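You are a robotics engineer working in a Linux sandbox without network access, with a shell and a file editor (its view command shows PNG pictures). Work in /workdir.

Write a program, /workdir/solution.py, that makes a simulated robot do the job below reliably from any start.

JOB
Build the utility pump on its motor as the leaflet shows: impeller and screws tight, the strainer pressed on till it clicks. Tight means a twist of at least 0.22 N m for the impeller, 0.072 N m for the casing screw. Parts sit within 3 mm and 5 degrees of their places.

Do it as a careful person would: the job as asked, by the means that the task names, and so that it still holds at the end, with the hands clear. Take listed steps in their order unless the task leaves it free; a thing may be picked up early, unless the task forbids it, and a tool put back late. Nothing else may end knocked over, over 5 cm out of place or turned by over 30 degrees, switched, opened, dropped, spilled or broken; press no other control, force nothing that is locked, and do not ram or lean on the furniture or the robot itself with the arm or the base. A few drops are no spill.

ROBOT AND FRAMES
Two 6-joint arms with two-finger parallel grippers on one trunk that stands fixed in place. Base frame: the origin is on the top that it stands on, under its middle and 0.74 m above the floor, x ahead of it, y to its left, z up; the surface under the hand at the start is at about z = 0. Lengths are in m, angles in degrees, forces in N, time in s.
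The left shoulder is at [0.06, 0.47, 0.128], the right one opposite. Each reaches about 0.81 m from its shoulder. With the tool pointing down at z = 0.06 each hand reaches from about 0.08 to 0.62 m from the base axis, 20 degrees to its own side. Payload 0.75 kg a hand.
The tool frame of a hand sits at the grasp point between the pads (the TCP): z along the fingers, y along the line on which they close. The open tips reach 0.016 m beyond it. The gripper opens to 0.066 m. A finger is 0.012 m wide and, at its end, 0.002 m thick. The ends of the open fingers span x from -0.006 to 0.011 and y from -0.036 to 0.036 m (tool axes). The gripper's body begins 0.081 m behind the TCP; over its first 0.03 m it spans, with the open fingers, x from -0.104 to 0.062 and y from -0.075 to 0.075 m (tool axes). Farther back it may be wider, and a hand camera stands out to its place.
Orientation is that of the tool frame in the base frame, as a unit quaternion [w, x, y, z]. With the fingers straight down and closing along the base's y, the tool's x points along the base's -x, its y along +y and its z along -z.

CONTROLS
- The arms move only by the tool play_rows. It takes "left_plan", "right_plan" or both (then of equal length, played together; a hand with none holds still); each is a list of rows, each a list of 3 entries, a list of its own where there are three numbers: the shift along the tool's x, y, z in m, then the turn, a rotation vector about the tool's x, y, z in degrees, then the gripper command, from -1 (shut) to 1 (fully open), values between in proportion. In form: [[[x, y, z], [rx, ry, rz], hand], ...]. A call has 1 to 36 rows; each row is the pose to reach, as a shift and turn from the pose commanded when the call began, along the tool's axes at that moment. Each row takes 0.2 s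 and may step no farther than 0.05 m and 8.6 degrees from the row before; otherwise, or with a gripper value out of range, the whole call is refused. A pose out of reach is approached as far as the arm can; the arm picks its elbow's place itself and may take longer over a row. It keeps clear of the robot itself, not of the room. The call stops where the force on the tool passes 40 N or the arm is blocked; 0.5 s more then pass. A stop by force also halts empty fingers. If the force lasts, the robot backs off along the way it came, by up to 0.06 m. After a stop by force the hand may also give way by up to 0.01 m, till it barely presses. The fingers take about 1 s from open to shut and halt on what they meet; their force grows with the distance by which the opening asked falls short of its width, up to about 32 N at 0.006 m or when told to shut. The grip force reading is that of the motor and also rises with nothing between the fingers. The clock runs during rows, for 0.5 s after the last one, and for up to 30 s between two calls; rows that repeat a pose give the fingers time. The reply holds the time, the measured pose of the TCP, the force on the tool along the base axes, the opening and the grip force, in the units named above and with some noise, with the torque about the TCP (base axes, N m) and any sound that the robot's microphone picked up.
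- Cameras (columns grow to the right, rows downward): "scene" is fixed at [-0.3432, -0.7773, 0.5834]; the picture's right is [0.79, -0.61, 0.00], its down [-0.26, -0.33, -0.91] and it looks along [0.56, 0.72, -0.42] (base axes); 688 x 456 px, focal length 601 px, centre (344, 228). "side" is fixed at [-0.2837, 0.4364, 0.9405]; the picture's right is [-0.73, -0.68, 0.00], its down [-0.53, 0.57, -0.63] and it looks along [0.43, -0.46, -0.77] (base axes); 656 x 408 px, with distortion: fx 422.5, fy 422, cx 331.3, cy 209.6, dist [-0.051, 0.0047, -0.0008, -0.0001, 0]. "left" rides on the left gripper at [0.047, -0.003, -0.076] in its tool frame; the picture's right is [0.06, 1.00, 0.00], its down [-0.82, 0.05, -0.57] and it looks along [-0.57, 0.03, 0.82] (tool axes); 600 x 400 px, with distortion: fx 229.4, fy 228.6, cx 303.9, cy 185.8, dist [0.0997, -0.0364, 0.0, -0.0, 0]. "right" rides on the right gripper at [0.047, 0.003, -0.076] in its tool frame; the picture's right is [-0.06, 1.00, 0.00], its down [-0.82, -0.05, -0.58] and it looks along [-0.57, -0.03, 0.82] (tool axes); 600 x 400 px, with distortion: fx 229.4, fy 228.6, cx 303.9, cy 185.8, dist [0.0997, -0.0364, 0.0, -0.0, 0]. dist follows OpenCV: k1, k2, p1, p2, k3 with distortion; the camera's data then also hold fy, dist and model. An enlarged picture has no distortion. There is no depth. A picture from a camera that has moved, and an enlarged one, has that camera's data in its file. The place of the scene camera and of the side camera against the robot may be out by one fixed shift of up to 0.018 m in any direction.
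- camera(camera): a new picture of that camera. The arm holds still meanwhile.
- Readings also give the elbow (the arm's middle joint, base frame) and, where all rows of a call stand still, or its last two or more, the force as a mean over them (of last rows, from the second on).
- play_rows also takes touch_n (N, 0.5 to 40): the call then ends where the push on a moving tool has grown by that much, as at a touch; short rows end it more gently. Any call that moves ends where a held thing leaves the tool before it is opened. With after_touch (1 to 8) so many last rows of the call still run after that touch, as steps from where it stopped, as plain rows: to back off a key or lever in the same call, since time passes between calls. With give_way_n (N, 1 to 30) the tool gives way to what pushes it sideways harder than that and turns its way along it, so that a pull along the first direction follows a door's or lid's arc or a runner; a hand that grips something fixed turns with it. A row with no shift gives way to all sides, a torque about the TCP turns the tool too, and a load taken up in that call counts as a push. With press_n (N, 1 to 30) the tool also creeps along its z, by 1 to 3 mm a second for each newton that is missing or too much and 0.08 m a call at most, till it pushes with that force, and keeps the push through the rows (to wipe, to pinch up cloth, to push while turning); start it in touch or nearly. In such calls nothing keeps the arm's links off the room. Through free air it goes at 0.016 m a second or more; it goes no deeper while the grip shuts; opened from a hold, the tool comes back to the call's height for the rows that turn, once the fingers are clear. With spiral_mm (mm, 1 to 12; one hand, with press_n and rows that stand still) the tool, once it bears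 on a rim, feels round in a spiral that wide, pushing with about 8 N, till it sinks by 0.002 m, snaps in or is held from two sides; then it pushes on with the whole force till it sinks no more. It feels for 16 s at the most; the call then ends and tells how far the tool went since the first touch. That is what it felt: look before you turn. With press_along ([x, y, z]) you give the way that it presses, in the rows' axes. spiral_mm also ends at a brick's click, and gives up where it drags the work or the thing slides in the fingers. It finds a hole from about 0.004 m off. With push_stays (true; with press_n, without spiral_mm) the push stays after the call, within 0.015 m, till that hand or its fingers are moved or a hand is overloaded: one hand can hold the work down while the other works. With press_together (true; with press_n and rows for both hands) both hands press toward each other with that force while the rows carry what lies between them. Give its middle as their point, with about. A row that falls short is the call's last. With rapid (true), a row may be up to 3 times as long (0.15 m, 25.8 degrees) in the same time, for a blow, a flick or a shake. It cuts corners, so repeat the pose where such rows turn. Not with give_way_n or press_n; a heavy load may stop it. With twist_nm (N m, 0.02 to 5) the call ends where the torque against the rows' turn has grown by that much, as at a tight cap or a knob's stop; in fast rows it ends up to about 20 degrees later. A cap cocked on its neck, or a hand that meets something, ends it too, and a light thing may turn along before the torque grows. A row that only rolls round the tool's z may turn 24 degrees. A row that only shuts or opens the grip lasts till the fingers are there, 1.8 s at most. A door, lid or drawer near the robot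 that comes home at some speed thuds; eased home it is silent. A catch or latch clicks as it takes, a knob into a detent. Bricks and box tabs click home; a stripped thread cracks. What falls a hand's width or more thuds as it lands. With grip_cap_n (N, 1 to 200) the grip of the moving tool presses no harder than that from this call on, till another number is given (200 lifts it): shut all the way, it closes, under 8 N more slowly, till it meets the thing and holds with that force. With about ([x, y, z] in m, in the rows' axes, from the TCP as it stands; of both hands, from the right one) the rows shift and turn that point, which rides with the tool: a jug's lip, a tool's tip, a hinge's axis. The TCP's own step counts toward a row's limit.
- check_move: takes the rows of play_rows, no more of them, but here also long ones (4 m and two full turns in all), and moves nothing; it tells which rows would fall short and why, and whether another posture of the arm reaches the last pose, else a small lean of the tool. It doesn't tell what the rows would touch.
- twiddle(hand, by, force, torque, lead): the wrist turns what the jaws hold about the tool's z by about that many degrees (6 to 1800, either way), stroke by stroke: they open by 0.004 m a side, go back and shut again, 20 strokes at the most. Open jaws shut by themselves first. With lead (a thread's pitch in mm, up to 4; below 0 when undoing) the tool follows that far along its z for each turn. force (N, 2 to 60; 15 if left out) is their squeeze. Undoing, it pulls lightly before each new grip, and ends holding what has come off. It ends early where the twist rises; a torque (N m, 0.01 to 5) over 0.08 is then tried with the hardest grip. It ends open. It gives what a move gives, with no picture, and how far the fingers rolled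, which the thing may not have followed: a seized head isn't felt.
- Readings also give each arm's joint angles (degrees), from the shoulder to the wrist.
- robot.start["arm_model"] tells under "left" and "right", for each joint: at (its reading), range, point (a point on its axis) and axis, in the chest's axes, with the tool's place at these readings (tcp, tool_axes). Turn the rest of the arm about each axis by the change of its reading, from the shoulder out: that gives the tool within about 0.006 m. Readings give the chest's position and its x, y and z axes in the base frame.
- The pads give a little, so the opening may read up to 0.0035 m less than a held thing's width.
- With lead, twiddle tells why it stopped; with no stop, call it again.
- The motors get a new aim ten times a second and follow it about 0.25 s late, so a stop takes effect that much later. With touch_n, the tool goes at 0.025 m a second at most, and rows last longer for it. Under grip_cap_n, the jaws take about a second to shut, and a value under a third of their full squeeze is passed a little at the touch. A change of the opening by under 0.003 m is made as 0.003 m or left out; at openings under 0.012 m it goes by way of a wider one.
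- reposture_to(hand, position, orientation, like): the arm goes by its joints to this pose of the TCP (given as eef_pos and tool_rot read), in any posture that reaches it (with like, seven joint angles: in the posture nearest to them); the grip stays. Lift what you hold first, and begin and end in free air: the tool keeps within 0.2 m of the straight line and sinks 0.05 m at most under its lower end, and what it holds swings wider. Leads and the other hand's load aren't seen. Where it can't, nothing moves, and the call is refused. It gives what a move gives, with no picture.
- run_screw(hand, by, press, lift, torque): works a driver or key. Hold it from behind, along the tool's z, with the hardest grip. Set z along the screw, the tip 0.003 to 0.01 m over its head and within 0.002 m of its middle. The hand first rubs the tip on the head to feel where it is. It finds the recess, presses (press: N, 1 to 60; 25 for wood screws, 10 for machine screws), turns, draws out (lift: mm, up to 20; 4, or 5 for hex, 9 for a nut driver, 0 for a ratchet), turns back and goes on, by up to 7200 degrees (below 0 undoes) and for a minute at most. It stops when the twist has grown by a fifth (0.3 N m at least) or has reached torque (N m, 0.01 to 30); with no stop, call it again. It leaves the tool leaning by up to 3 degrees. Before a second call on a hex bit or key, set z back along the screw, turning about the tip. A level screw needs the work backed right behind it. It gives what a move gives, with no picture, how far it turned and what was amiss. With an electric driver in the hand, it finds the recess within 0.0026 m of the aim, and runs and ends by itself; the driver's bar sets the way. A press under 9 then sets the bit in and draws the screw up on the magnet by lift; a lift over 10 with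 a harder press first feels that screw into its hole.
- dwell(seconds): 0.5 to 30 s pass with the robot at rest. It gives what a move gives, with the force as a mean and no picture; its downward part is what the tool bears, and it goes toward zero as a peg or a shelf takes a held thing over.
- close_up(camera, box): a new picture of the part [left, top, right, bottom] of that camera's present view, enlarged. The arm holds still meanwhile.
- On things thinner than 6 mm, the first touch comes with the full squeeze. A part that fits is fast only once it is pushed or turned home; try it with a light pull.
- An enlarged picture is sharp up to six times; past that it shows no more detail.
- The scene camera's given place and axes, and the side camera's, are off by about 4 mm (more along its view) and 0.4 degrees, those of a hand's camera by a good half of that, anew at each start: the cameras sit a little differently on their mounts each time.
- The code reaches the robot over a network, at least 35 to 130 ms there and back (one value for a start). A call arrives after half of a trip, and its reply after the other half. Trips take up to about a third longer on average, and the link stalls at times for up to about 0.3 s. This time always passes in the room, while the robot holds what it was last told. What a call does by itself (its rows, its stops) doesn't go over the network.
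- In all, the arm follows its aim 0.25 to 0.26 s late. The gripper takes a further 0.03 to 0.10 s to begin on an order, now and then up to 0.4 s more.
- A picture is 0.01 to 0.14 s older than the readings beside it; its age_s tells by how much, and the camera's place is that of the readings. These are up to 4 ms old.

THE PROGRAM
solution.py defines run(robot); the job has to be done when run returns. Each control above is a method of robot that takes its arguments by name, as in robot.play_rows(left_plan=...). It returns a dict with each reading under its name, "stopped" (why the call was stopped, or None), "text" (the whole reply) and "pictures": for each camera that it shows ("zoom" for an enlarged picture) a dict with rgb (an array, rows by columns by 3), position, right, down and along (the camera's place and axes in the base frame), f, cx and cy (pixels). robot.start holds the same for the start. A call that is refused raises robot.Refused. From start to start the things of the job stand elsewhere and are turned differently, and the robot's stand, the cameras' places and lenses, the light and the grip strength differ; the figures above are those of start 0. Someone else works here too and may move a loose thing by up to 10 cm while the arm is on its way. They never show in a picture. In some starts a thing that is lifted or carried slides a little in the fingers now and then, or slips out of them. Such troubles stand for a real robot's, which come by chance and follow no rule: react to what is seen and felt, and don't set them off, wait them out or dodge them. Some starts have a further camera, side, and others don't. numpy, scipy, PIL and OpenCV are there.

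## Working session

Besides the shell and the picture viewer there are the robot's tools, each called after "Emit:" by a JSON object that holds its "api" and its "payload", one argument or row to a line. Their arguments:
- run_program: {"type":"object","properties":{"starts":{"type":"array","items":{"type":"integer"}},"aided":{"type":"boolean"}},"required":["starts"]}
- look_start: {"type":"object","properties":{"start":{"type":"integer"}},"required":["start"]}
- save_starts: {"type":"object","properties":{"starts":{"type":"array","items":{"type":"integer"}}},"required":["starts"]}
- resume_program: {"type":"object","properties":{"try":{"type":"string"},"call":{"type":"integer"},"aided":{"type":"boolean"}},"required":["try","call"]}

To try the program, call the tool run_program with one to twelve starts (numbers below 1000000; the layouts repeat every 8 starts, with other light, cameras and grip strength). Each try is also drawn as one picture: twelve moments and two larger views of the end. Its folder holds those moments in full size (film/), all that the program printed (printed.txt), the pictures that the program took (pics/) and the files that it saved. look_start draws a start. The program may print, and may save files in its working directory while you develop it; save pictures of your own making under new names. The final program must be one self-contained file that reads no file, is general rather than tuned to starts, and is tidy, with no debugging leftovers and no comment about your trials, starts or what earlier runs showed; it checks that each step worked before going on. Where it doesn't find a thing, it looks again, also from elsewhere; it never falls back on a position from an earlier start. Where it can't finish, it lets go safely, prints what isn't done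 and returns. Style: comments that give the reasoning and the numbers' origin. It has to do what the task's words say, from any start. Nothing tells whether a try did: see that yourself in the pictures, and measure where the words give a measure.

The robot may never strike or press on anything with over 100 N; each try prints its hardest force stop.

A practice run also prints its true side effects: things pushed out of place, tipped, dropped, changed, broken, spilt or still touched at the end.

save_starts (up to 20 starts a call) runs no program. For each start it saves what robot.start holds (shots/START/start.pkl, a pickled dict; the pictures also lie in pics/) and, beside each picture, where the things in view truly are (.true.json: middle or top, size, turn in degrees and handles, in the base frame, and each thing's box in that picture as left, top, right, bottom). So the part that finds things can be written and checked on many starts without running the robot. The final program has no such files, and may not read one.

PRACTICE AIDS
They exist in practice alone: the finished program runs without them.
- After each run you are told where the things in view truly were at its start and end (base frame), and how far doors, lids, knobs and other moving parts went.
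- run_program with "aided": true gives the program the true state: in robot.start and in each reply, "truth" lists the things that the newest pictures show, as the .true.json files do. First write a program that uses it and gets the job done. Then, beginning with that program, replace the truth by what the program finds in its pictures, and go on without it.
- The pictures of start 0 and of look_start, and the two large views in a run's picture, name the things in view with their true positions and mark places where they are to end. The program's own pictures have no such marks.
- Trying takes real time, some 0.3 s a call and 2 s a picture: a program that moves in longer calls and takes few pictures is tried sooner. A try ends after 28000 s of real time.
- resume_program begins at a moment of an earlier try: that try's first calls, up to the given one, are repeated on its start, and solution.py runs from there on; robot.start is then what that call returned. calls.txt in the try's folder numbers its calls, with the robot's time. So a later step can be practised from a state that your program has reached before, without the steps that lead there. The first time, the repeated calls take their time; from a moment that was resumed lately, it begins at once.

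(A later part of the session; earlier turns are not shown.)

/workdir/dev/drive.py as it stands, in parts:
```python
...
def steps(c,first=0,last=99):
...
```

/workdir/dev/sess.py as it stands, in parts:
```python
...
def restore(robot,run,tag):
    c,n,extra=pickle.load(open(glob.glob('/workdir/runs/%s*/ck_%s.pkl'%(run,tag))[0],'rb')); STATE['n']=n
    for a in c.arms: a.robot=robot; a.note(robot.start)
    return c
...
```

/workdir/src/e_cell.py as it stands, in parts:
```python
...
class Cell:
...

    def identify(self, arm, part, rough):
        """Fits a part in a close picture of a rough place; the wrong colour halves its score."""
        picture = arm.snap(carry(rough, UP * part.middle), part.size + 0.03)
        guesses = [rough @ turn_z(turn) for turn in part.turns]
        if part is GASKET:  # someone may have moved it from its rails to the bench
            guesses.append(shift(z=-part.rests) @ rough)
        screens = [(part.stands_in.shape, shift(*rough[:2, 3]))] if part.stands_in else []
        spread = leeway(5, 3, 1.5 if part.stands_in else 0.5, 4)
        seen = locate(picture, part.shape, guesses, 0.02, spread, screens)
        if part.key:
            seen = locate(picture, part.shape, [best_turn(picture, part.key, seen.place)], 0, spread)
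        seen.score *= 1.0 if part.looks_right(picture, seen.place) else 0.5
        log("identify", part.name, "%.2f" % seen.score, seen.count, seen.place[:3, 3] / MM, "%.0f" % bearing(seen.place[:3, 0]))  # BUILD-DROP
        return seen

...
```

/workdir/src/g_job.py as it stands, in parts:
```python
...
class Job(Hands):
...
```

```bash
    def start_impeller(self):
        """The impeller only perches on the shaft's end, so it gets a first turn in the hand."""
        clear = MOTOR.height - FOOT[IMPELLER]
        arm, _ = self.bring(IMPELLER, (clear + 25 * MM, clear + 4 * MM), 135)
        if np.linalg.norm(arm.load.held[:2, 3]) > 2.5 * MM or tilt(arm.load.held) > 4:
            raise Trouble("the impeller has slid off the wrist's axis")
        arm.sink(8 * MM)  # 4 mm to the shaft, and 4 N onto it
        arm.roll_to(135, 12, twist_nm=0.1)
        self.let_go(arm)
        return arm

    def turn_impeller(self, arm, _):
        """Strokes of 270 degrees, with a grip light enough to slip, then tightening with a hard one."""
        tips = FOOT[IMPELLER] - 2 * MM  # the pads then cover the disc's rim all the way down
        start = hand_pose(self.motor[:3, 3] + UP * (tips + TIPS), arm.outward(self.motor[:3, 3]) + 135)
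        self.travel(arm, [shift(z=30 * MM) @ start], OPENING)
        arm.land(shift(z=20 * MM) @ start, within=0.8 * MM)
        if arm.sink_to(start[2, 3]) > 3 * MM:
            raise Trouble("the fingers came down on the impeller")
        free, tight = [], False
        for _ in range(12):  # 5.9 mm of thread at a pitch of 1.25 take 7 strokes
            arm.centre(start[:3, 3], (0, 0, 0), (1.5 * MM, 1.5 * MM, 2 * MM))
            arm.shut(15)
            if abs(arm.opening - 2 * IMPELLER.radius) > 4 * MM:
                break
            if arm.roll_to(135, 12, twist_nm=0.1):
                free.append(arm.twist)
            else:
                arm.shut()
                tight = self.twist_up(arm, np.median(free or [0.16]) + IMPELLER_TWIST, 2.5, 14)
            log("stroke", "%.0f" % arm.rolled, np.array(free), (arm.tool - start)[:3, 3] / MM, arm.force)  # BUILD-DROP
            if tight:
                break
            arm.roll_to(-135, opening=OPENING)
        arm.open_to(OPENING)
        arm.rise(HOVER)
        if not tight:
            raise Trouble("the impeller doesn't get tight")
        self.tight.add(IMPELLER)

    def fit_impeller(self):
        self.mount(IMPELLER, self.start_impeller, 2.5 * MM, self.turn_impeller)
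        if IMPELLER not in self.tight:
            self.built.pop()
            self.turn_impeller(self.handiest(), None)
            self.built.append((IMPELLER, shift(z=FOOT[IMPELLER])))

    def lay_gasket(self):
        """The finger inside the ring has to stay above the spigot, so the ring is let go
        6 mm up, where it sticks, and is then pushed down at three points."""
        arm, target = self.bring(GASKET, (50 * MM, 22 * MM))
        arm.sink_to(target[2, 3] + 10.5 * MM, (0, 0, TIPS))
        self.let_go(arm, 8 * MM)
        arm = self.handiest()
        for turn in (90, -30, -150):
            self.push_gasket(arm, arm.outward(target[:3, 3]) + turn)
        return arm

    def push_gasket(self, arm, where):
        point = self.motor[:3, 3] + polar(47 * MM, where, GASKET.height)
        outward = arm.outward(point)
        self.push_with_tips(arm, point, outward + wrap(where - 90 - outward, 180), 0.0, 20)

    def fit_gasket(self):
        self.mount(GASKET, self.lay_gasket, 3 * MM, self.push_gasket)

    def fit_casing(self):
        top = self.home(CASING)[:3, 3] + UP * CASING.height
        self.mount(CASING, lambda: self.press_on(CASING, (52 * MM, 33 * MM, 13 * MM), 25, 15), 2.5 * MM,
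                   lambda arm, _: self.push_with_tips(arm, top, arm.outward(top), 30 * MM, 25))

    def see_screw(self, arm, ear, spread, picture=None, rises=(0,)):
        """Measures the place of the screw in an ear anew, and tells whether it shows."""
        screw = self.screws[ear]
        picture = picture or arm.snap(carry(screw, UP * SHANK), 0.032)
        screens = [(EAR_TOP, self.ears[ear])] + ([(arm.load.part.shape, arm.tool @ arm.load.held)] if arm.load else [])
        seen = locate(picture, SCREW.shape, [shift(z=rise * MM) @ screw for rise in rises], 3 * MM, spread, screens)
        log("screw", ear, "%.2f" % seen.score, (seen.place - self.ears[ear])[:2, 3] / MM, "head %.2f" % ((seen.place[2, 3] + SHANK - MOTOR.rests) / MM))  # BUILD-DROP
        if seen.score > FAIR:
            self.screws[ear] = upright(seen.place)
        return seen.score > FAIR

    def insert_screw(self, ear):
        """Let go half way in, a screw drops down its ear to the thread in the flange."""
        top = self.motor @ shift(*EARS[ear] * MM, EAR_HEIGHT)
        arm = self.take(SCREW, shift(z=20 * MM) @ top)
        self.ears[ear] = self.lower_into(arm, EAR_TOP, top, np.zeros(3), 18 * MM, arm.outward(top[:3, 3]))
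        self.let_go(arm)
        self.screws[ear] = shift(z=-EAR_HEIGHT) @ self.ears[ear]
        if not self.see_screw(arm, ear, leeway(0.7, 2, 0.3)):
            raise Trouble("a screw doesn't show in its ear")

    def run_screw_down(self, ear):
        """The fingers are quicker than the driver and can't slip off, but are too weak to
        tighten. They stop short of the seat, as one seated screw would cock the casing."""
        arm, pads = self.handiest(), np.array([3 * MM, 0, TIPS])

        def tips():
            head = carry(self.screws[ear], UP * (SHANK - 1 * MM))
            return np.r_[head[:2], max(head[2], MOTOR.rests + EAR_HEIGHT + 1.8 * MM)]

        def hand(height):
            return grip_pose(tips() + UP * height, arm.outward(tips()) + 100, 0, pads)

        self.travel(arm, [hand(30 * MM)], 20 * MM)
        arm.land(hand(14 * MM), pads, 1.5 * MM)
        if not self.see_screw(arm, ear, leeway(1.5, 0.3, 0.3)):
            raise Trouble("a screw doesn't show in its ear")
        arm.land(hand(10 * MM), pads, 0.8 * MM)
        arm.sink_to(tips()[2], pads)
        for _ in range(13):
            if self.screws[ear][2, 3] + SHANK < MOTOR.rests + SEATED + 1.1 * MM:
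                break
            arm.centre(tips(), pads, (1.6 * MM, 1.6 * MM, 1 * MM))
            arm.shut()
            if arm.opening < 6 * MM:
                arm.open_to(20 * MM)
                raise Trouble("the fingers missed a screw's head")
            free = arm.roll_to(100, twist_nm=0.1)
            arm.roll_to(-100, opening=13.5 * MM)
            arm.hold_still()
            self.screws[ear] = shift(z=-SCREW_PITCH * 200 / 360) @ self.screws[ear]
            self.see_screw(arm, ear, leeway(0.1, 1, 0.1))
            if not free:
                break
        arm.open_to(20 * MM)
        arm.rise(30 * MM)

    def tighten_screw(self, arm, ear):
        """Strokes of 275 degrees, of which up to 90 go by before the bit drops into the cross.
        For the far ears the driver has to lean, which the cross allows under a firm push."""
        def recess():
            return carry(self.screws[ear], UP * SCREW.height)

        def hand(height, lean, tip=None):
            result = hand_pose((0, 0, 0), arm.outward(recess()), lean) @ turn_z(-140)
            result[:3, 3] = recess() + UP * height - result[:3, :3] @ (arm.load.held[:3, 3] if tip is None else tip)
            return result

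        lean = next((lean for lean in range(30) if arm.room(hand(16 * MM, lean)) > 4), 30)
        self.travel(arm, [hand(16 * MM, lean)])
        log("tighten", ear, "lean", lean)  # BUILD-DROP
        for _ in range(12):
            arm.roll_to(-155)
            arm.roll_to(-140, 5)
            free = [arm.twist]
            for _ in range(2):
                arm.hold_still()
                free.append(arm.twist)
            picture = arm.snap(carry(arm.tool @ arm.load.held, UP * (DRIVER.middle - 4 * MM)), DRIVER.size + 4 * MM)
            self.read_load(arm, picture)
            tip = arm.load.held[:3, 3]
            if tip[2] < 75 * MM or tilt(arm.load.held) > 7:
                raise Trouble("the screwdriver has shifted in the fingers")
            self.see_screw(arm, ear, leeway(1.5, 0.3, 0.3), picture)
            arm.land(hand(3 * MM, lean), tip, 0.7 * MM)
            arm.sink(carry(arm.tool, tip)[2] - recess()[2] + 4.5 * MM, 2.6 * MM)
            arm.glide(arm.aim + arm.strain(arm.joints, 11 * arm.tool[:3, 2], tip), 2)
            miss, tight = carry(arm.tool, tip) - recess(), False
            log("pressed", miss / MM, arm.force, "free", np.array(free))  # BUILD-DROP
            if np.linalg.norm(miss[:2]) < 2.5 * MM and -9 * MM < miss[2] < -2.5 * MM:
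                # With the wrist's axis on the screw, the driver swings into line by itself.
                arm.play([arm.aim + arm.joints_for(hand(0, lean, UP * tip[2])) - arm.joints_for(hand(0, lean))])
                pressing = arm.aim * (1 - ROLL)
                if arm.roll_to(135, 9, twist_nm=0.08):
                    lower = max(self.screws[ear][2, 3] - 0.6 * SCREW_PITCH, MOTOR.rests + SEATED - SHANK)
                    self.screws[ear][2, 3] = lower
                else:
                    arm.glide(pressing + arm.aim * ROLL, 2)  # the stop has taken the push off
                    tight = self.twist_up(arm, np.mean(free) + SCREW_TWIST, 2, 15)
                log("rolled %.0f" % arm.rolled, (carry(arm.tool, tip) - recess()) / MM, arm.force, "%.2f" % arm.twist, tight)  # BUILD-DROP
            arm.rise(recess()[2] + 13 * MM - carry(arm.tool, tip)[2], 6 * MM)
            if arm.adrift:
                arm.anchor()
            if tight:
                return
        raise Trouble("a screw doesn't get tight")

    def tighten_screws(self):
        """Once round to seat them, and once more, since each later one eases those before."""
        arm = self.take(DRIVER)
        for turn in range(2 * len(EARS) - 1):
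            if turn not in self.tight:
                self.tighten_screw(arm, turn % len(EARS))
                self.tight.add(turn)
        self.put_back(arm)

    def press_strainer(self):
        arm = self.take(STRAINER, shift(z=15 * MM) @ self.home(STRAINER))
        self.brought.add(STRAINER)
        casing = self.home(CASING)

        def look(target):
            nonlocal casing
            self.read_load(arm)
            seen = locate(arm.snap(carry(casing, UP * 0.036), 0.13), CASING.shape, [casing], 5 * MM,
                          leeway(2, 1, 0.5, 1), [(STRAINER.shape, arm.tool @ arm.load.held)])
            casing = seen.place if seen.score > FAIR else casing
            return pose(target[:3, :3], carry(casing, UP * (FOOT[STRAINER] - FOOT[CASING])))

        foot = self.home(STRAINER)[:3, 3]
        target = self.line_up(arm, facing(arm.load.held, foot, arm.outward(foot)), (30 * MM, 13 * MM), look)
        self.press(arm, shift(z=-5 * MM) @ target @ inverse(arm.load.held), arm.load.held[:3, 3], 30, 25)
        if arm.clicked:
            self.tight.add(STRAINER)
        self.let_go(arm)
        return arm

    def push_strainer(self, arm, _):
        top = self.home(STRAINER)[:3, 3] + UP * (STRAINER.height - 5 * MM)
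        self.push_with_tips(arm, top, arm.outward(top), 20 * MM, 30)
        if arm.clicked:
            self.tight.add(STRAINER)

    def fit_strainer(self):
        self.mount(STRAINER, self.press_strainer, 2.5 * MM, self.push_strainer)

    # ----- the whole

    def back_off(self):
        """Frees the hands after trouble. A load goes back to its place, to be taken anew."""
        for arm in self.arms:
            if arm.tool[2, 3] < 0.25:
                arm.rise(HOVER, 6 * MM)
            if self.carrying(arm):
                self.put_back(arm)

    def steps(self):
        ears = range(len(EARS))
        return ([("find the motor and the parts", self.get_ready),
                 ("fit the seal seat", lambda: self.fit_ring(SEAT)),
                 ("fit the shaft seal", lambda: self.fit_ring(SEAL)),
                 ("screw the impeller on", self.fit_impeller),
                 ("fit the gasket", self.fit_gasket),
                 ("fit the casing", self.fit_casing)]
                + [(f"put screw {ear + 1} in", lambda ear=ear: self.insert_screw(ear)) for ear in ears]
                + [(f"run screw {ear + 1} down", lambda ear=ear: self.run_screw_down(ear)) for ear in ears]
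                + [("tighten the screws and put the screwdriver back", self.tighten_screws),
                   ("press the strainer on", self.fit_strainer)])

    def attempt(self, name, step):
        for _ in range(4):
            try:
                self.back_off() if _ else None
                step()
                return True
            except Trouble as trouble:
                print(f"Trying to {name}: {trouble}.")
                log("TROUBLE", name, trouble)  # BUILD-DROP
        return False
E
cat > dev/drive.py <<'E'
"""dev driver: runs the job's steps with logging and checkpoints"""
import sys; sys.path[:0]=['/workdir/src','/workdir/dev']
import traceback, time
from g_job import *
from sess import *
def tell(robot,names):
    if not robot.truth: return
    for t in robot.truth:
        if any(n in t['name'] for n in names): log('   TRUTH',t['name'],np.array(t['centre'])*1000,t['yaw'],t['tilt'],t['foot_top_z'])
KEY={1:['seat'],2:['shaft seal'],3:['impeller'],4:['casing gasket'],5:['volute'],8:['casing screw'],11:['casing screw'],12:['casing screw','screwdriver','volute'],13:['strainer']}
def steps(c,first=0,last=99):
    for i,(name,step) in enumerate(c.steps()):
        if not first<=i<=last: continue
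        log('=== STEP',i,name,'cpu %.0f'%time.process_time())
        try: ok=c.attempt(name,step)
        except Exception:
            log(traceback.format_exc()); print('CRASH in step',i,traceback.format_exc()[-300:]); return False
        tell(STATE['robot'],KEY.get(i,[]))
        if not ok: print('FAILED step',i); return False
        save(c,'s%d'%i)
    log('=== END cpu %.0f'%time.process_time())
    return True
E
cat > dev/sess.py <<'E'
import sys; sys.path[:0]=['/workdir/src','/workdir/dev']
import pickle,os,glob,importlib,copyreg
from a_log import *
import d_parts
def _part(n): return getattr(d_parts,{'MOTOR_TOP':'MOTOR'}.get(n,n))
def _red(p): return _part,([k for k,v in vars(d_parts).items() if v is p][0],)
copyreg.pickle(d_parts.Part,_red)
def save(c,tag,**extra):
    robots=[a.robot for a in c.arms]
    for a in c.arms: a.robot=None
    pickle.dump((c,STATE['n'],extra),open('ck_%s.pkl'%tag,'wb')); log('CHECKPOINT',tag,'call',STATE['n'])
    for a,r in zip(c.arms,robots): a.robot=r
def restore(robot,run,tag):
    c,n,extra=pickle.load(open(glob.glob('/workdir/runs/%s*/ck_%s.pkl'%(run,tag))[0],'rb')); STATE['n']=n
    for a in c.arms: a.robot=robot; a.note(robot.start)
    return c
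def truth(robot,name):
    import numpy as np
    return [(np.array(t['centre']),t['yaw'],t['tilt']) for t in robot.truth if t['name']==name]
E
cat > solution.py <<'E'
import sys; sys.path[:0]=['/workdir/src','/workdir/dev']
from drive import *
def run(robot):
    robot=Spy(robot); c=Job(robot); steps(c,0,2)
E
cd dev; python3 - <<'E'
import sys,time; sys.path[:0]=['/workdir/src','/workdir/dev']
from kept import *
from g_job import *
from truths import things
import glob
c=Job(FakeRobot(16))
fs=sorted(glob.glob('/workdir/runs/012_start16/kept/*.pkl')); p=load(fs[-2])
t=time.time(); o=p.overhead(MM,BENCH_LOW,BENCH_HIGH); print(o.size,time.time()-t)
for part in [CASING, GASKET, HOLDER, IMPELLER, STRAINER, DRIVER, SEAT, SEAL]:
    t=time.time(); r=candidates(o,part); print(part.name,[x[:2,3] for x in r],'%.2f'%(time.time()-t))
c.calibration.values=p.d['values']; c.places[MOTOR]=c.motor
c.places[CASING]=shift(.29,-.226,0); c.places[SCREW]=shift(.072,-.126,.004); c.places[GASKET]=shift(.2,.36,.014);c.places[DRIVER]=shift(.04,-.3,.005)
for part in (CASING,SCREW,GASKET,DRIVER):
    t=time.time(); g=c.grasps(part,c.motor@shift(z=.05) if part is not DRIVER else None); print(len(g),g[0][0].name,g[0][1][:3,3]*1000,tilt(g[0][1]),time.time()-t)
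E
```

```text
[720 782] 0.03332996368408203
casing [array([ 0.28, -0.22]), array([-0.  ,  0.02])] 0.07
gasket [] 0.05
screw holder [array([ 0.11, -0.  ]), array([ 0.15, -0.05]), array([-0.07,  0.12])] 0.61
impeller [array([ 0.16, -0.02])] 0.15
strainer [array([ 0.18, -0.03]), array([0., 0.]), array([-0.03,  0.02])] 0.05
screwdriver [] 0.23
seal seat [array([ 0.21, -0.05]), array([0.15, 0.07]), array([-0.02,  0.04])] 0.05
shaft seal [array([ 0.24, -0.17]), array([ 0.3 , -0.21]), array([ 0.35, -0.21])] 0.05
42 right [ 3.5  0.  54. ] 0.0 0.549431324005127
61 right [ 3.5  0.  57. ] 0.0 0.4178178310394287
20 left [  3.5 -46.2  12. ] 0.0 0.2532010078430176
2 right [ 0.  0. 83.] 0.0 0.02014636993408203
```

```bash
cd /workdir
cat > solution.py <<'E'
import sys; sys.path[:0]=['/workdir/src','/workdir/dev']
from drive import *
def run(robot):
    robot=Spy(robot); c=Job(robot); steps(c,0,5)
E
cat > dev/st.sh <<'E'
#!/bin/bash
# summary of a run: dev/st.sh 046
for d in /workdir/runs/$1_*; do echo "## $(basename $d) $(grep -c . $d/log.txt) $(grep -e '=== ' $d/log.txt | tail -1 | cut -c1-70)"; grep -h -e TROUBLE -e STOPPED -e Error $d/log.txt | cut -c1-${2:-170} | head -${3:-8}; done
E
chmod +x dev/st.sh
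```

```text
(no output)
```

Emit:
{"api": "run_program", "payload": {
  "starts": [24,25,26,27,28,29,30,31],
  "aided": true
}}

```text
start 24: the program ran to its end; ended at 387 s after 403 calls; force stops 0; side effects: none; picture: runs/046_start24/film.png
truly, at the start (base frame, m): seal seat middle [0.115, 0.262, 0.005], turned -110.0 degrees; shaft seal middle [0.004, 0.246, 0.006], turned -70.0 degrees; casing gasket middle [0.201, 0.363, 0.016], turned -90.0 degrees; volute casing middle [0.29, -0.226, 0.025], turned -85.0 degrees; impeller middle [0.11, 0.167, 0.006], turned -81.0 degrees; casing screw middle [0.072, -0.126, 0.029], turned -109.0 degrees; casing screw middle [0.059, -0.163, 0.029], turned -109.0 degrees; casing screw middle [0.046, -0.201, 0.029], turned -109.0 degrees; inlet strainer middle [0.256, -0.388, 0.012], turned -78.0 degrees; leaflet middle [0.408, 0.125, 0.133], turned -85.0 degrees; gasket rest middle [0.201, 0.363, 0.007], turned -90.0 degrees; screw holder middle [0.059, -0.163, 0.012], turned -109.0 degrees; stubby screwdriver middle [0.038, -0.299, 0.054], turned 97.0 degrees; driver holder middle [0.04, -0.302, 0.018], turned -73.0 degrees
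truly, at the end (base frame, m): seal seat middle [0.176, 0.03, 0.105], turned -108.0 degrees; shaft seal middle [0.176, 0.03, 0.116], turned -42.0 degrees; casing gasket middle [0.201, 0.363, 0.016], turned -90.0 degrees; volute casing middle [0.29, -0.226, 0.025], turned -85.0 degrees; impeller middle [0.11, 0.167, 0.006], turned -81.0 degrees; casing screw middle [0.072, -0.126, 0.029], turned -109.0 degrees; casing screw middle [0.059, -0.163, 0.029], turned -109.0 degrees; casing screw middle [0.046, -0.201, 0.029], turned -109.0 degrees; inlet strainer middle [0.256, -0.388, 0.012], turned -78.0 degrees; gasket rest middle [0.201, 0.363, 0.007], turned -90.0 degrees; leaflet middle [0.408, 0.125, 0.133], turned -85.0 degrees; scrap tray middle [0.286, -0.92, 0.013], turned -90.0 degrees; stubby screwdriver middle [0.038, -0.299, 0.054], turned 97.0 degrees; scaled cartridge middle [0.426, -0.92, 0.028], turned -90.0 degrees
Trying to screw the impeller on: neither arm can get at the impeller.
Trying to screw the impeller on: neither arm can get at the impeller.
Trying to screw the impeller on: neither arm can get at the impeller.
Trying to screw the impeller on: the impeller is nowhere to be seen.
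FAILED step 3

start 25: the program ran to its end; ended at 209 s after 233 calls; force stops 0; side effects: none; picture: runs/046_start25/film.png
truly, at the start (base frame, m): seal seat middle [0.008, 0.202, 0.005], turned -55.0 degrees; shaft seal middle [0.176, 0.189, 0.006], turned -99.0 degrees; casing gasket middle [0.249, 0.423, 0.016], turned -83.0 degrees; volute casing middle [0.189, -0.217, 0.025], turned -84.0 degrees; impeller middle [0.261, 0.263, 0.006], turned -94.0 degrees; casing screw middle [0.055, -0.118, 0.029], turned -82.0 degrees; casing screw middle [0.066, -0.198, 0.029], turned -82.0 degrees; inlet strainer middle [0.196, -0.399, 0.012], turned -112.0 degrees; gasket rest middle [0.249, 0.423, 0.007], turned -83.0 degrees; stubby screwdriver middle [0.02, -0.31, 0.054], turned 61.0 degrees; driver holder middle [0.02, -0.313, 0.018], turned -109.0 degrees
truly, at the end (base frame, m): seal seat middle [0.176, 0.03, 0.105], turned -30.0 degrees; shaft seal middle [0.176, 0.03, 0.116], turned -177.0 degrees; casing gasket middle [0.249, 0.423, 0.016], turned -83.0 degrees; volute casing middle [0.189, -0.217, 0.025], turned -84.0 degrees; impeller middle [0.176, 0.03, 0.131], turned 98.0 degrees; casing screw middle [0.055, -0.118, 0.029], turned -82.0 degrees; casing screw middle [0.066, -0.198, 0.029], turned -82.0 degrees; inlet strainer middle [0.196, -0.399, 0.012], turned -112.0 degrees; stubby screwdriver middle [0.02, -0.31, 0.054], turned 61.0 degrees; screw holder middle [0.06, -0.158, 0.012], turned -82.0 degrees; driver holder middle [0.02, -0.313, 0.018], turned -109.0 degrees; leaflet middle [0.483, -0.071, 0.133], turned -106.0 degrees
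Trying to screw the impeller on: the left arm finds no clear way.
Trying to screw the impeller on: the left arm finds no clear way.
Trying to screw the impeller on: the left arm finds no clear way.
Trying to screw the impeller on: the left arm finds no clear way.
FAILED step 3

start 26: the program ran to its end; ended at 463 s after 463 calls; force stops 0; side effects: none; picture: runs/046_start26/film.png
truly, at the start (base frame, m): seal seat middle [0.016, 0.224, 0.005], turned -117.0 degrees; shaft seal middle [-0.083, 0.243, 0.006], turned -115.0 degrees; casing gasket middle [0.202, 0.328, 0.016], turned -91.0 degrees; volute casing middle [0.175, -0.173, 0.025], turned -73.0 degrees; impeller middle [0.098, 0.315, 0.006], turned -79.0 degrees; casing screw middle [-0.007, -0.103, 0.029], turned -58.0 degrees; casing screw middle [0.015, -0.137, 0.029], turned -58.0 degrees; casing screw middle [0.036, -0.171, 0.029], turned -58.0 degrees; inlet strainer middle [0.139, -0.339, 0.012], turned -66.0 degrees; leaflet middle [0.393, 0.154, 0.133], turned -90.0 degrees; gasket rest middle [0.202, 0.328, 0.007], turned -91.0 degrees; stubby screwdriver middle [0.026, -0.298, 0.054], turned 78.0 degrees; bearing box middle [0.611, -0.42, 0.04], turned -96.0 degrees; driver holder middle [0.027, -0.302, 0.018], turned -93.0 degrees
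truly, at the end (base frame, m): seal seat middle [0.126, 0.08, 0.105], turned -78.0 degrees; shaft seal middle [0.126, 0.08, 0.116], turned -82.0 degrees; casing gasket middle [0.202, 0.328, 0.016], turned -91.0 degrees; volute casing middle [0.175, -0.173, 0.025], turned -73.0 degrees; impeller middle [0.126, 0.08, 0.131], turned 144.0 degrees; casing screw middle [-0.007, -0.103, 0.029], turned -58.0 degrees; casing screw middle [0.015, -0.137, 0.029], turned -58.0 degrees; casing screw middle [0.036, -0.171, 0.029], turned -58.0 degrees; inlet strainer middle [0.139, -0.339, 0.012], turned -66.0 degrees; leaflet middle [0.393, 0.154, 0.133], turned -90.0 degrees; stubby screwdriver middle [0.026, -0.298, 0.054], turned 78.0 degrees; screw holder middle [0.015, -0.137, 0.012], turned -58.0 degrees; gasket rest middle [0.202, 0.328, 0.007], turned -91.0 degrees; driver holder middle [0.027, -0.302, 0.018], turned -93.0 degrees; bearing box middle [0.611, -0.42, 0.04], turned -96.0 degrees
Trying to find the motor and the parts: the right hand's camera can't make out the motor.
Trying to find the motor and the parts: the right hand's camera can't make out the motor.
Trying to find the motor and the parts: the right hand's camera can't make out the motor.
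Trying to screw the impeller on: the left arm finds no clear way.
Trying to screw the impeller on: the left arm finds no clear way.
Trying to screw the impeller on: the left arm finds no clear way.
Trying to screw the impeller on: the left arm finds no clear way.
FAILED step 3

start 27: the program ran to its end; ended at 335 s after 366 calls; force stops 0; side effects: up impeller is still touched; picture: runs/046_start27/film.png
truly, at the start (base frame, m): seal seat middle [0.017, 0.243, 0.005], turned -60.0 degrees; shaft seal middle [0.064, 0.308, 0.006], turned -68.0 degrees; casing gasket middle [0.202, 0.353, 0.016], turned -91.0 degrees; volute casing middle [0.23, -0.197, 0.025], turned -76.0 degrees; impeller middle [0.028, 0.124, 0.006], turned -103.0 degrees; casing screw middle [0.041, -0.136, 0.029], turned -55.0 degrees; casing screw middle [0.064, -0.169, 0.029], turned -55.0 degrees; casing screw middle [0.087, -0.201, 0.029], turned -55.0 degrees; inlet strainer middle [0.194, -0.35, 0.012], turned -104.0 degrees; gasket rest middle [0.202, 0.353, 0.007], turned -91.0 degrees; stubby screwdriver middle [0.064, -0.308, 0.054], turned 52.0 degrees; driver holder middle [0.064, -0.312, 0.018], turned -118.0 degrees; leaflet middle [0.449, -0.073, 0.133], turned -93.0 degrees
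truly, at the end (base frame, m): seal seat middle [0.176, 0.03, 0.105], turned -35.0 degrees; shaft seal middle [0.176, 0.03, 0.116], turned -54.0 degrees; casing gasket middle [0.202, 0.353, 0.016], turned -91.0 degrees; volute casing middle [0.23, -0.197, 0.025], turned -76.0 degrees; impeller middle [0.024, 0.126, 0.038], turned -102.0 degrees; casing screw middle [0.041, -0.136, 0.029], turned -55.0 degrees; casing screw middle [0.064, -0.169, 0.029], turned -55.0 degrees; casing screw middle [0.087, -0.201, 0.029], turned -55.0 degrees; inlet strainer middle [0.194, -0.35, 0.012], turned -104.0 degrees; gasket rest middle [0.202, 0.353, 0.007], turned -91.0 degrees; screw holder middle [0.064, -0.169, 0.012], turned -55.0 degrees; stubby screwdriver middle [0.064, -0.308, 0.054], turned 52.0 degrees; driver holder middle [0.064, -0.312, 0.018], turned -118.0 degrees; leaflet middle [0.449, -0.073, 0.133], turned -93.0 degrees
Trying to screw the impeller on: the left arm finds no clear way.
Trying to screw the impeller on: the left arm finds no clear way.
Trying to screw the impeller on: the left arm finds no clear way.
Trying to screw the impeller on: the left arm finds no clear way.
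FAILED step 3

start 28: the program ran to its end; ended at 257 s after 267 calls; force stops 0; side effects: none; picture: runs/046_start28/film.png
truly, at the start (base frame, m): seal seat middle [0.024, 0.257, 0.005], turned -53.0 degrees; shaft seal middle [0.137, 0.185, 0.006], turned -53.0 degrees; casing gasket middle [0.268, 0.395, 0.016], turned -85.0 degrees; volute casing middle [0.294, -0.206, 0.025], turned -81.0 degrees; impeller middle [0.149, 0.254, 0.006], turned -116.0 degrees; casing screw middle [0.038, -0.095, 0.029], turned -108.0 degrees; casing screw middle [0.026, -0.133, 0.029], turned -108.0 degrees; casing screw middle [0.013, -0.171, 0.029], turned -108.0 degrees; inlet strainer middle [0.189, -0.363, 0.012], turned -59.0 degrees; gasket rest middle [0.268, 0.395, 0.007], turned -85.0 degrees; leaflet middle [0.492, 0.158, 0.133], turned -105.0 degrees; stubby screwdriver middle [0.063, -0.309, 0.054], turned 87.0 degrees; driver holder middle [0.065, -0.312, 0.018], turned -83.0 degrees
truly, at the end (base frame, m): seal seat middle [0.176, 0.03, 0.105], turned -29.0 degrees; shaft seal middle [0.176, 0.03, 0.116], turned -124.0 degrees; casing gasket middle [0.268, 0.395, 0.016], turned -85.0 degrees; volute casing middle [0.294, -0.206, 0.025], turned -81.0 degrees; impeller middle [0.176, 0.03, 0.131], turned 99.0 degrees; casing screw middle [0.038, -0.095, 0.029], turned -108.0 degrees; casing screw middle [0.026, -0.133, 0.029], turned -108.0 degrees; casing screw middle [0.013, -0.171, 0.029], turned -108.0 degrees; inlet strainer middle [0.189, -0.363, 0.012], turned -59.0 degrees; stubby screwdriver middle [0.063, -0.309, 0.054], turned 87.0 degrees; screw holder middle [0.026, -0.133, 0.012], turned -108.0 degrees;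 driver holder middle [0.065, -0.312, 0.018], turned -83.0 degrees; leaflet middle [0.492, 0.158, 0.133], turned -105.0 degrees
Trying to screw the impeller on: the left arm finds no clear way.
Trying to screw the impeller on: the left arm finds no clear way.
Trying to screw the impeller on: the left arm finds no clear way.
Trying to screw the impeller on: the left arm finds no clear way.
FAILED step 3

start 29: the program ran to its end; ended at 290 s after 373 calls; force stops 0; side effects: none; picture: runs/046_start29/film.png
truly, at the start (base frame, m): seal seat middle [0.197, -0.154, 0.005], turned 93.0 degrees; shaft seal middle [0.112, -0.061, 0.006], turned 96.0 degrees; casing gasket middle [0.137, -0.291, 0.016], turned 116.0 degrees; volute casing middle [0.016, 0.265, 0.025], turned 106.0 degrees; impeller middle [0.032, -0.11, 0.006], turned 116.0 degrees; casing screw middle [0.271, 0.126, 0.029], turned 121.0 degrees; casing screw middle [0.251, 0.161, 0.029], turned 121.0 degrees; casing screw middle [0.23, 0.195, 0.029], turned 121.0 degrees; inlet strainer middle [0.175, 0.374, 0.012], turned 74.0 degrees; screw holder middle [0.251, 0.161, 0.012], turned 121.0 degrees; stubby screwdriver middle [0.245, 0.461, 0.054], turned -95.0 degrees; gasket rest middle [0.137, -0.291, 0.007], turned 116.0 degrees; driver holder middle [0.243, 0.464, 0.018], turned 95.0 degrees
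truly, at the end (base frame, m): seal seat middle [0.124, 0.07, 0.105], turned 111.0 degrees; shaft seal middle [0.112, -0.061, 0.006], turned 96.0 degrees; casing gasket middle [0.137, -0.291, 0.016], turned 116.0 degrees; volute casing middle [0.016, 0.265, 0.025], turned 106.0 degrees; impeller middle [0.032, -0.11, 0.006], turned 116.0 degrees; casing screw middle [0.271, 0.126, 0.029], turned 121.0 degrees; casing screw middle [0.251, 0.161, 0.029], turned 121.0 degrees; casing screw middle [0.23, 0.195, 0.029], turned 121.0 degrees; inlet strainer middle [0.175, 0.374, 0.012], turned 74.0 degrees; stubby screwdriver middle [0.245, 0.461, 0.054], turned -95.0 degrees; driver holder middle [0.243, 0.464, 0.018], turned 95.0 degrees; screw holder middle [0.251, 0.161, 0.012], turned 121.0 degrees; gasket rest middle [0.137, -0.291, 0.007], turned 116.0 degrees
Trying to fit the shaft seal: neither arm can get at the shaft seal.
Trying to fit the shaft seal: neither arm can get at the shaft seal.
Trying to fit the shaft seal: neither arm can get at the shaft seal.
Trying to fit the shaft seal: the shaft seal is nowhere to be seen.
FAILED step 2

start 30: the program ran to its end; ended at 243 s after 269 calls; force stops 0; side effects: none; picture: runs/046_start30/film.png
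truly, at the start (base frame, m): seal seat middle [0.107, 0.207, 0.005], turned -118.0 degrees; shaft seal middle [0.058, 0.297, 0.006], turned -61.0 degrees; casing gasket middle [0.265, 0.391, 0.016], turned -97.0 degrees; volute casing middle [0.233, -0.204, 0.025], turned -71.0 degrees; impeller middle [0.03, 0.162, 0.006], turned -52.0 degrees; casing screw middle [0.093, -0.132, 0.029], turned -113.0 degrees; casing screw middle [0.077, -0.168, 0.029], turned -113.0 degrees; casing screw middle [0.062, -0.205, 0.029], turned -113.0 degrees; inlet strainer middle [0.204, -0.348, 0.012], turned -83.0 degrees; gasket rest middle [0.265, 0.391, 0.007], turned -97.0 degrees; stubby screwdriver middle [0.037, -0.312, 0.054], turned 81.0 degrees; driver holder middle [0.039, -0.315, 0.018], turned -89.0 degrees
truly, at the end (base frame, m): seal seat middle [0.176, 0.03, 0.105], turned -111.0 degrees; shaft seal middle [0.176, 0.03, 0.116], turned -45.0 degrees; casing gasket middle [0.265, 0.391, 0.016], turned -97.0 degrees; volute casing middle [0.233, -0.204, 0.025], turned -71.0 degrees; impeller middle [0.176, 0.03, 0.131], turned -167.0 degrees; casing screw middle [0.093, -0.132, 0.029], turned -113.0 degrees; casing screw middle [0.077, -0.168, 0.029], turned -113.0 degrees; casing screw middle [0.062, -0.205, 0.029], turned -113.0 degrees; inlet strainer middle [0.204, -0.348, 0.012], turned -83.0 degrees; stubby screwdriver middle [0.037, -0.312, 0.054], turned 81.0 degrees; screw holder middle [0.077, -0.168, 0.012], turned -113.0 degrees; driver holder middle [0.039, -0.315, 0.018], turned -89.0 degrees; leaflet middle [0.49, -0.071, 0.133], turned -79.0 degrees; gasket rest middle [0.265, 0.391, 0.007], turned -97.0 degrees
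Trying to fit the seal seat: the seal seat doesn't show in the fingers as it should.
Trying to screw the impeller on: the left arm finds no clear way.
Trying to screw the impeller on: the left arm finds no clear way.
Trying to screw the impeller on: the left arm finds no clear way.
Trying to screw the impeller on: the left arm finds no clear way.
FAILED step 3

start 31: the program ran to its end; ended at 221 s after 237 calls; force stops 0; side effects: none; picture: runs/046_start31/film.png
truly, at the start (base frame, m): seal seat middle [0.036, 0.229, 0.005], turned -107.0 degrees; shaft seal middle [-0.038, 0.166, 0.006], turned -94.0 degrees; casing gasket middle [0.231, 0.377, 0.016], turned -128.0 degrees; volute casing middle [0.281, -0.207, 0.025], turned -89.0 degrees; impeller middle [0.257, 0.225, 0.006], turned -76.0 degrees; casing screw middle [0.017, -0.115, 0.029], turned -76.0 degrees; casing screw middle [0.027, -0.154, 0.029], turned -76.0 degrees; casing screw middle [0.037, -0.193, 0.029], turned -76.0 degrees; inlet strainer middle [0.228, -0.396, 0.012], turned -61.0 degrees; leaflet middle [0.476, 0.14, 0.133], turned -79.0 degrees; gasket rest middle [0.231, 0.377, 0.007], turned -128.0 degrees; screw holder middle [0.027, -0.154, 0.012], turned -76.0 degrees; stubby screwdriver middle [0.05, -0.284, 0.054], turned 83.0 degrees; driver holder middle [0.052, -0.287, 0.018], turned -87.0 degrees
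truly, at the end (base frame, m): seal seat middle [0.176, 0.03, 0.105], turned -86.0 degrees; shaft seal middle [0.176, 0.03, 0.116], turned -61.0 degrees; casing gasket middle [0.231, 0.377, 0.016], turned -128.0 degrees; volute casing middle [0.281, -0.207, 0.025], turned -89.0 degrees; impeller middle [0.176, 0.03, 0.131], turned 128.0 degrees; casing screw middle [0.017, -0.115, 0.029], turned -76.0 degrees; casing screw middle [0.027, -0.154, 0.029], turned -76.0 degrees; casing screw middle [0.037, -0.193, 0.029], turned -76.0 degrees; inlet strainer middle [0.228, -0.396, 0.012], turned -61.0 degrees; stubby screwdriver middle [0.05, -0.284, 0.054], turned 83.0 degrees; screw holder middle [0.027, -0.154, 0.012], turned -76.0 degrees; leaflet middle [0.476, 0.14, 0.133], turned -79.0 degrees; driver holder middle [0.052, -0.287, 0.018], turned -87.0 degrees; gasket rest middle [0.231, 0.377, 0.007], turned -128.0 degrees
Trying to screw the impeller on: the left arm finds no clear way.
Trying to screw the impeller on: the left arm finds no clear way.
Trying to screw the impeller on: the left arm finds no clear way.
Trying to screw the impeller on: the left arm finds no clear way.
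FAILED step 3
```

```bash
cd /workdir; grep -h identify runs/046_start24/log.txt | cut -c1-90 | awk '{printf "%s | ", $0; if (NR%2==0) print ""}' | sed 's/identify //g' | head -40; echo; grep -v -e calibration -e '  land' -e identify -e locate runs/046_start31/log.txt | cut -c1-150 | sed -n 1,200p | grep -v check_move | tail -62
```

```text
[62 62s] casing 0.70 817 [ 274.88 -218.63    0.04] 5 | [63 62s] screw holder 0.71 349 [  52.43 -168.15   -4.54] -110 | 
[64 62s] impeller 0.74 326 [107.16 165.9    1.1 ] 61 | [65 62s] strainer 0.16 330 [-38.28  -0.86   0.07] -0 | 
[66 62s] strainer 0.15 490 [443.25  42.4   -2.76] -0 | [67 62s] seal seat 0.20 192 [128.6  -75.97   0.49] -0 | 
[68 62s] seal seat 0.16 203 [252.74 -13.35  -0.5 ] 0 | [69 62s] seal seat 0.12 195 [ 99.8  -50.85  -0.45] 0 | 
[70 62s] shaft seal 0.20 205 [128.13  54.37  -0.72] 0 | [71 62s] shaft seal 0.20 137 [ 282.5  -265.18   -0.13] -0 | 
[72 62s] shaft seal 0.19 169 [  84.76 -108.59    0.17] 0 | [76 69s] strainer 0.09 558 [333.36 211.53   1.25] 0 | 
[77 69s] strainer 0.10 406 [  78.72 -100.9     0.39] -0 | [78 69s] seal seat 0.76 231 [113.65 260.05   3.48] -0 | 
[79 69s] shaft seal 0.65 194 [  2.24 244.77   0.05] -0 | [83 72s] gasket 0.74 701 [200.48 360.37  16.83] -0 | 
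[84 72s] strainer 0.08 482 [-31.75 388.89  -0.04] 0 | [88 74s] strainer 0.14 449 [-40.63 468.08   2.72] -0 | 
[89 74s] strainer 0.08 534 [ 67.71 469.42   1.1 ] -0 | [95 82s] strainer 0.14 377 [-36.68  -0.41   0.39] 0 | 
[96 82s] strainer 0.15 537 [144.88  87.83  -0.92] -0 | [100 85s] strainer 0.11 398 [203.84 124.33  -0.43] -0 | 
[101 85s] strainer 0.27 198 [-25.01  60.49   0.1 ] -0 | [105 87s] strainer 0.65 550 [ 248.39 -390.08   -0.03] -0 | 
[134 118s] screwdriver 0.66 170 [  35.19 -302.93   10.31] 117 | [222 229s] impeller 0.67 834 [108.01 165.83   0.91] 16 | 
[227 233s] impeller 0.68 835 [108.32 165.32   1.41] 16 | [231 236s] impeller 0.72 841 [108.56 165.47   1.06] 61 | 
[235 242s] impeller 0.68 834 [107.78 165.74   1.21] 61 | [236 242s] impeller 0.12 314 [358.85   4.73   0.58] 5 | 
[240 245s] impeller 0.75 281 [108.3  165.24   1.18] 61 | [244 247s] impeller 0.63 807 [107.49 165.38   1.44] 61 | 
[248 250s] impeller 0.66 634 [107.32 164.93   2.35] 16 | [252 252s] impeller 0.72 501 [107.29 164.88   3.28] 61 | 
[258 260s] impeller 0.58 586 [108.47 165.33   1.56] 17 | [259 260s] impeller 0.07 745 [113.3   26.66   0.58] 14 | 
[263 262s] impeller 0.12 512 [345.76  42.1   -1.64] 51 | [275 274s] impeller 0.70 541 [107.65 166.01   2.6 ] 16 | 
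[276 274s] impeller 0.08 504 [236.    94.95   0.25] 30 | [280 276s] impeller 0.68 314 [106.79 166.36   0.74] 16 | 
[284 279s] impeller 0.72 794 [107.55 166.12   0.72] 16 | [288 282s] impeller 0.11 544 [-46.24  -2.84   1.93] 39 | 
[300 296s] impeller 0.11 487 [343.02  47.73   1.24] 36 | [304 298s] impeller 0.66 518 [108.92 165.52   2.07] 16 | 
[308 302s] impeller 0.10 737 [159.18 -33.29  -6.5 ] 27 | [309 302s] impeller 0.03 534 [-79.96   1.91   0.35] 36 | 
[318 314s] impeller 0.66 835 [107.89 165.7    0.95] 61 | [322 317s] impeller 0.72 841 [108.34 165.74   1.15] 61 | 
[326 322s] impeller 0.68 842 [107.5  165.55   1.29] 61 | [327 322s] impeller 0.06 604 [-37.27 -61.48   1.19] 38 | 
[331 326s] impeller 0.75 273 [108.16 165.73   1.22] 16 | [335 328s] impeller 0.64 791 [107.71 165.58   1.11] 16 | 
[339 330s] impeller 0.66 657 [107.38 165.1    2.04] 61 | [343 332s] impeller 0.73 503 [107.08 165.26   2.9 ] 16 | 
[349 340s] impeller 0.58 585 [108.44 165.4    1.65] 17 | [350 340s] impeller 0.07 734 [112.81  27.44   0.85] 11 | 
[365 354s] impeller 0.71 551 [107.65 165.26   2.66] 16 | [366 354s] impeller 0.08 505 [237.58  93.5   -0.01] 27 | 
[370 356s] impeller 0.68 279 [107.53 165.42   1.44] 61 | [374 359s] impeller 0.73 795 [107.72 165.83   0.76] 61 | 
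[378 362s] impeller 0.08 774 [240.63  37.62  -0.69] 34 | [390 376s] impeller 0.12 474 [343.01  51.32  -0.25] 36 | 
[394 378s] impeller 0.66 518 [108.37 165.78   2.03] 61 | [398 381s] impeller 0.07 531 [358.98 283.7   -4.25] 31 | 
[399 381s] impeller 0.10 739 [158.86 -33.27  -6.47] 36 | [400 381s] impeller 0.08 846 [239.44  44.18  -5.18] 33 | 

[56 55s] right errors [-0.34 -0.98  0.56  0.04  0.01  0.02 -0.01 -0.08  0.64  1.05  0.54 -0.3  -0.    1.44  0.88 -0.05 -0.01  0.04] motor [168.77  30.
[106 88s] CHECKPOINT s0 call 106
[106 88s] === STEP 1 fit the seal seat cpu 19
[110 96s] approach seal seat left lean 0 turn 5
[117 104s] shut 21.0 [-0.09 -0.24  0.87] [ 0.41 -3.94  4.13]
[119 105s] held seal seat 0.50 [ 3.43  0.03 20.34] [-2.45  0.  ] open 21.0
[122 108s] held seal seat 0.57 [ 3.31  0.06 20.6 ] [-2.51 -0.46] open 21.0
[123 108s] line up [-1.63  3.44 54.75]
[127 114s] held seal seat 0.56 [ 3.37  0.06 20.37] [-2.07 -0.14] open 21.0
[128 114s] line up [ 0.34  0.07 30.82]
[129 116s]   push 0 [-0.1   0.54 25.27] [0.  3.2 3.3]
[130 118s]   push 0 [-0.05  0.45 19.79] [ 1.9 -2.4  3.9]
[131 119s]   push 0 [-0.09 -0.01 13.69] [ 1.4 -2.4  5.3]
[132 120s]   push 0 [-0.14 -0.07  7.58] [ 1.4 -1.8  4.1]
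[133 122s]   push 0 [-0.1   0.03  0.8 ] [0.2 0.1 3. ]
[134 123s]   push 0 [-0.31 -0.18 -0.2 ] [ 1.6 -5.6  9.2]
[135 124s]   push 5 [-0.11 -0.55 -0.62] [ 0.9 -2.6  9.4]
[136 126s]   push 10 [-0.07 -0.47 -0.64] [ 2.  -5.6 14. ]
[141 130s] on motor seal seat 0.38 [-1.13 -0.34 -0.77] [-2.57  7.45  0.03] high 0.7
[141 130s]    TRUTH seal seat [176.  30. 105.] -86.0 0 [0.1, 0.11]
[141 130s] CHECKPOINT s1 call 141
[141 130s] === STEP 2 fit the shaft seal cpu 21
[143 135s] approach shaft seal left lean 0 turn 4
[152 145s] shut 18.2 [-0.68 -0.74  0.33] [ 0.3  -1.49  4.65]
[154 146s] held shaft seal 0.59 [ 4.03  0.13 21.03] [-2.23 -0.45] open 18.2
[157 150s] held shaft seal 0.61 [ 3.98  0.1  21.13] [-2.1  -0.24] open 18.2
[158 150s] line up [-2.24  2.65 42.65]
[162 156s] held shaft seal 0.62 [ 4.04  0.12 20.95] [-2.01 -0.28] open 18.2
[163 156s] line up [ 0.7   0.34 22.23]
[165 158s] held shaft seal 0.62 [ 4.05  0.13 20.96] [-2.02 -0.19] open 18.2
[166 158s] line up [-0.    0.29 21.05]
[167 160s]   push 0 [ 0.22 -0.43 15.12] [ 1.8 -3.4  3.7]
[168 162s]   push 0 [ 0.1  -0.91 12.69] [ 2.8 -4.3  8.5]
[169 163s]   push 5 [ 0.26 -1.16 10.13] [ 2.5 -5.4 14.4]
[170 164s]   push 5 [ 0.36 -1.22 10.1 ] [ 2.  -4.2 15.9]
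[171 166s]   push 10 [ 0.25 -1.09  8.97] [ 0.9 -1.7 16.6]
[172 167s]   push 15 [ 0.32 -0.99  8.76] [ 2.  -4.6 23.9]
[173 169s]   push 20 [ 0.25 -0.47 -1.2 ] [ 1.7 -5.  16.5]
[174 170s]   push 20 [ 0.2  -0.41 -1.21] [ 3.2 -6.7 19.9]
[179 174s] on motor shaft seal 0.45 [-0.38  0.01  1.06] [-6.33  0.1   0.05] high 2.1
[179 174s]    TRUTH shaft seal [176.  30. 116.] -61.0 2 [0.11, 0.122]
[179 174s] CHECKPOINT s2 call 179
[179 174s] === STEP 3 screw the impeller on cpu 24
[181 178s] approach impeller left lean 0 turn 4
[187 184s] shut 54.6 [-0.14  0.24  0.41] [ 2.62 -0.66  4.97]
[189 185s] held impeller 0.61 [ 0.35  0.21 17.02] [-0.03  0.09] open 54.6
[192 191s] held impeller 0.57 [ 0.33  0.23 17.12] [-0.21 -0.09] open 54.6
[193 191s] line up [ 1.08  3.03 32.46]
[196 195s] held impeller 0.56 [ 0.28  0.22 17.09] [-0.07  0.1 ] open 54.6
[197 195s] line up [-0.21 -0.1   9.84]
[203 207s] on motor impeller 0.60 [ 0.07 -0.11  3.47] [0.11 0.15 0.88] high 3.6
[208 207s] TROUBLE screw the impeller on the left arm finds no clear way
[211 211s] on motor impeller 0.64 [0.06 0.02 3.64] [0.08 0.36 0.93] high 3.8
[213 211s] on motor impeller 0.64 [0.06 0.08 3.79] [0.01 0.37 0.96] high 4.0
[218 211s] TROUBLE screw the impeller on the left arm finds no clear way
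[221 216s] on motor impeller 0.62 [-0.08  0.49  3.59] [0.   0.22 0.92] high 3.7
[223 216s] on motor impeller 0.62 [0.01 0.15 3.69] [-0.1   0.26  0.96] high 3.8
[228 216s] TROUBLE screw the impeller on the left arm finds no clear way
[230 216s] on motor impeller 0.62 [-0.    0.16  3.66] [-0.12  0.29  0.96] high 3.8
[232 216s] on motor impeller 0.62 [0.03 0.15 3.69] [-0.15  0.3   0.99] high 3.9
[237 216s] TROUBLE screw the impeller on the left arm finds no clear way
[237 216s]    TRUTH impeller [176.  30. 131.] 128.0 0 [0.125, 0.137]
```

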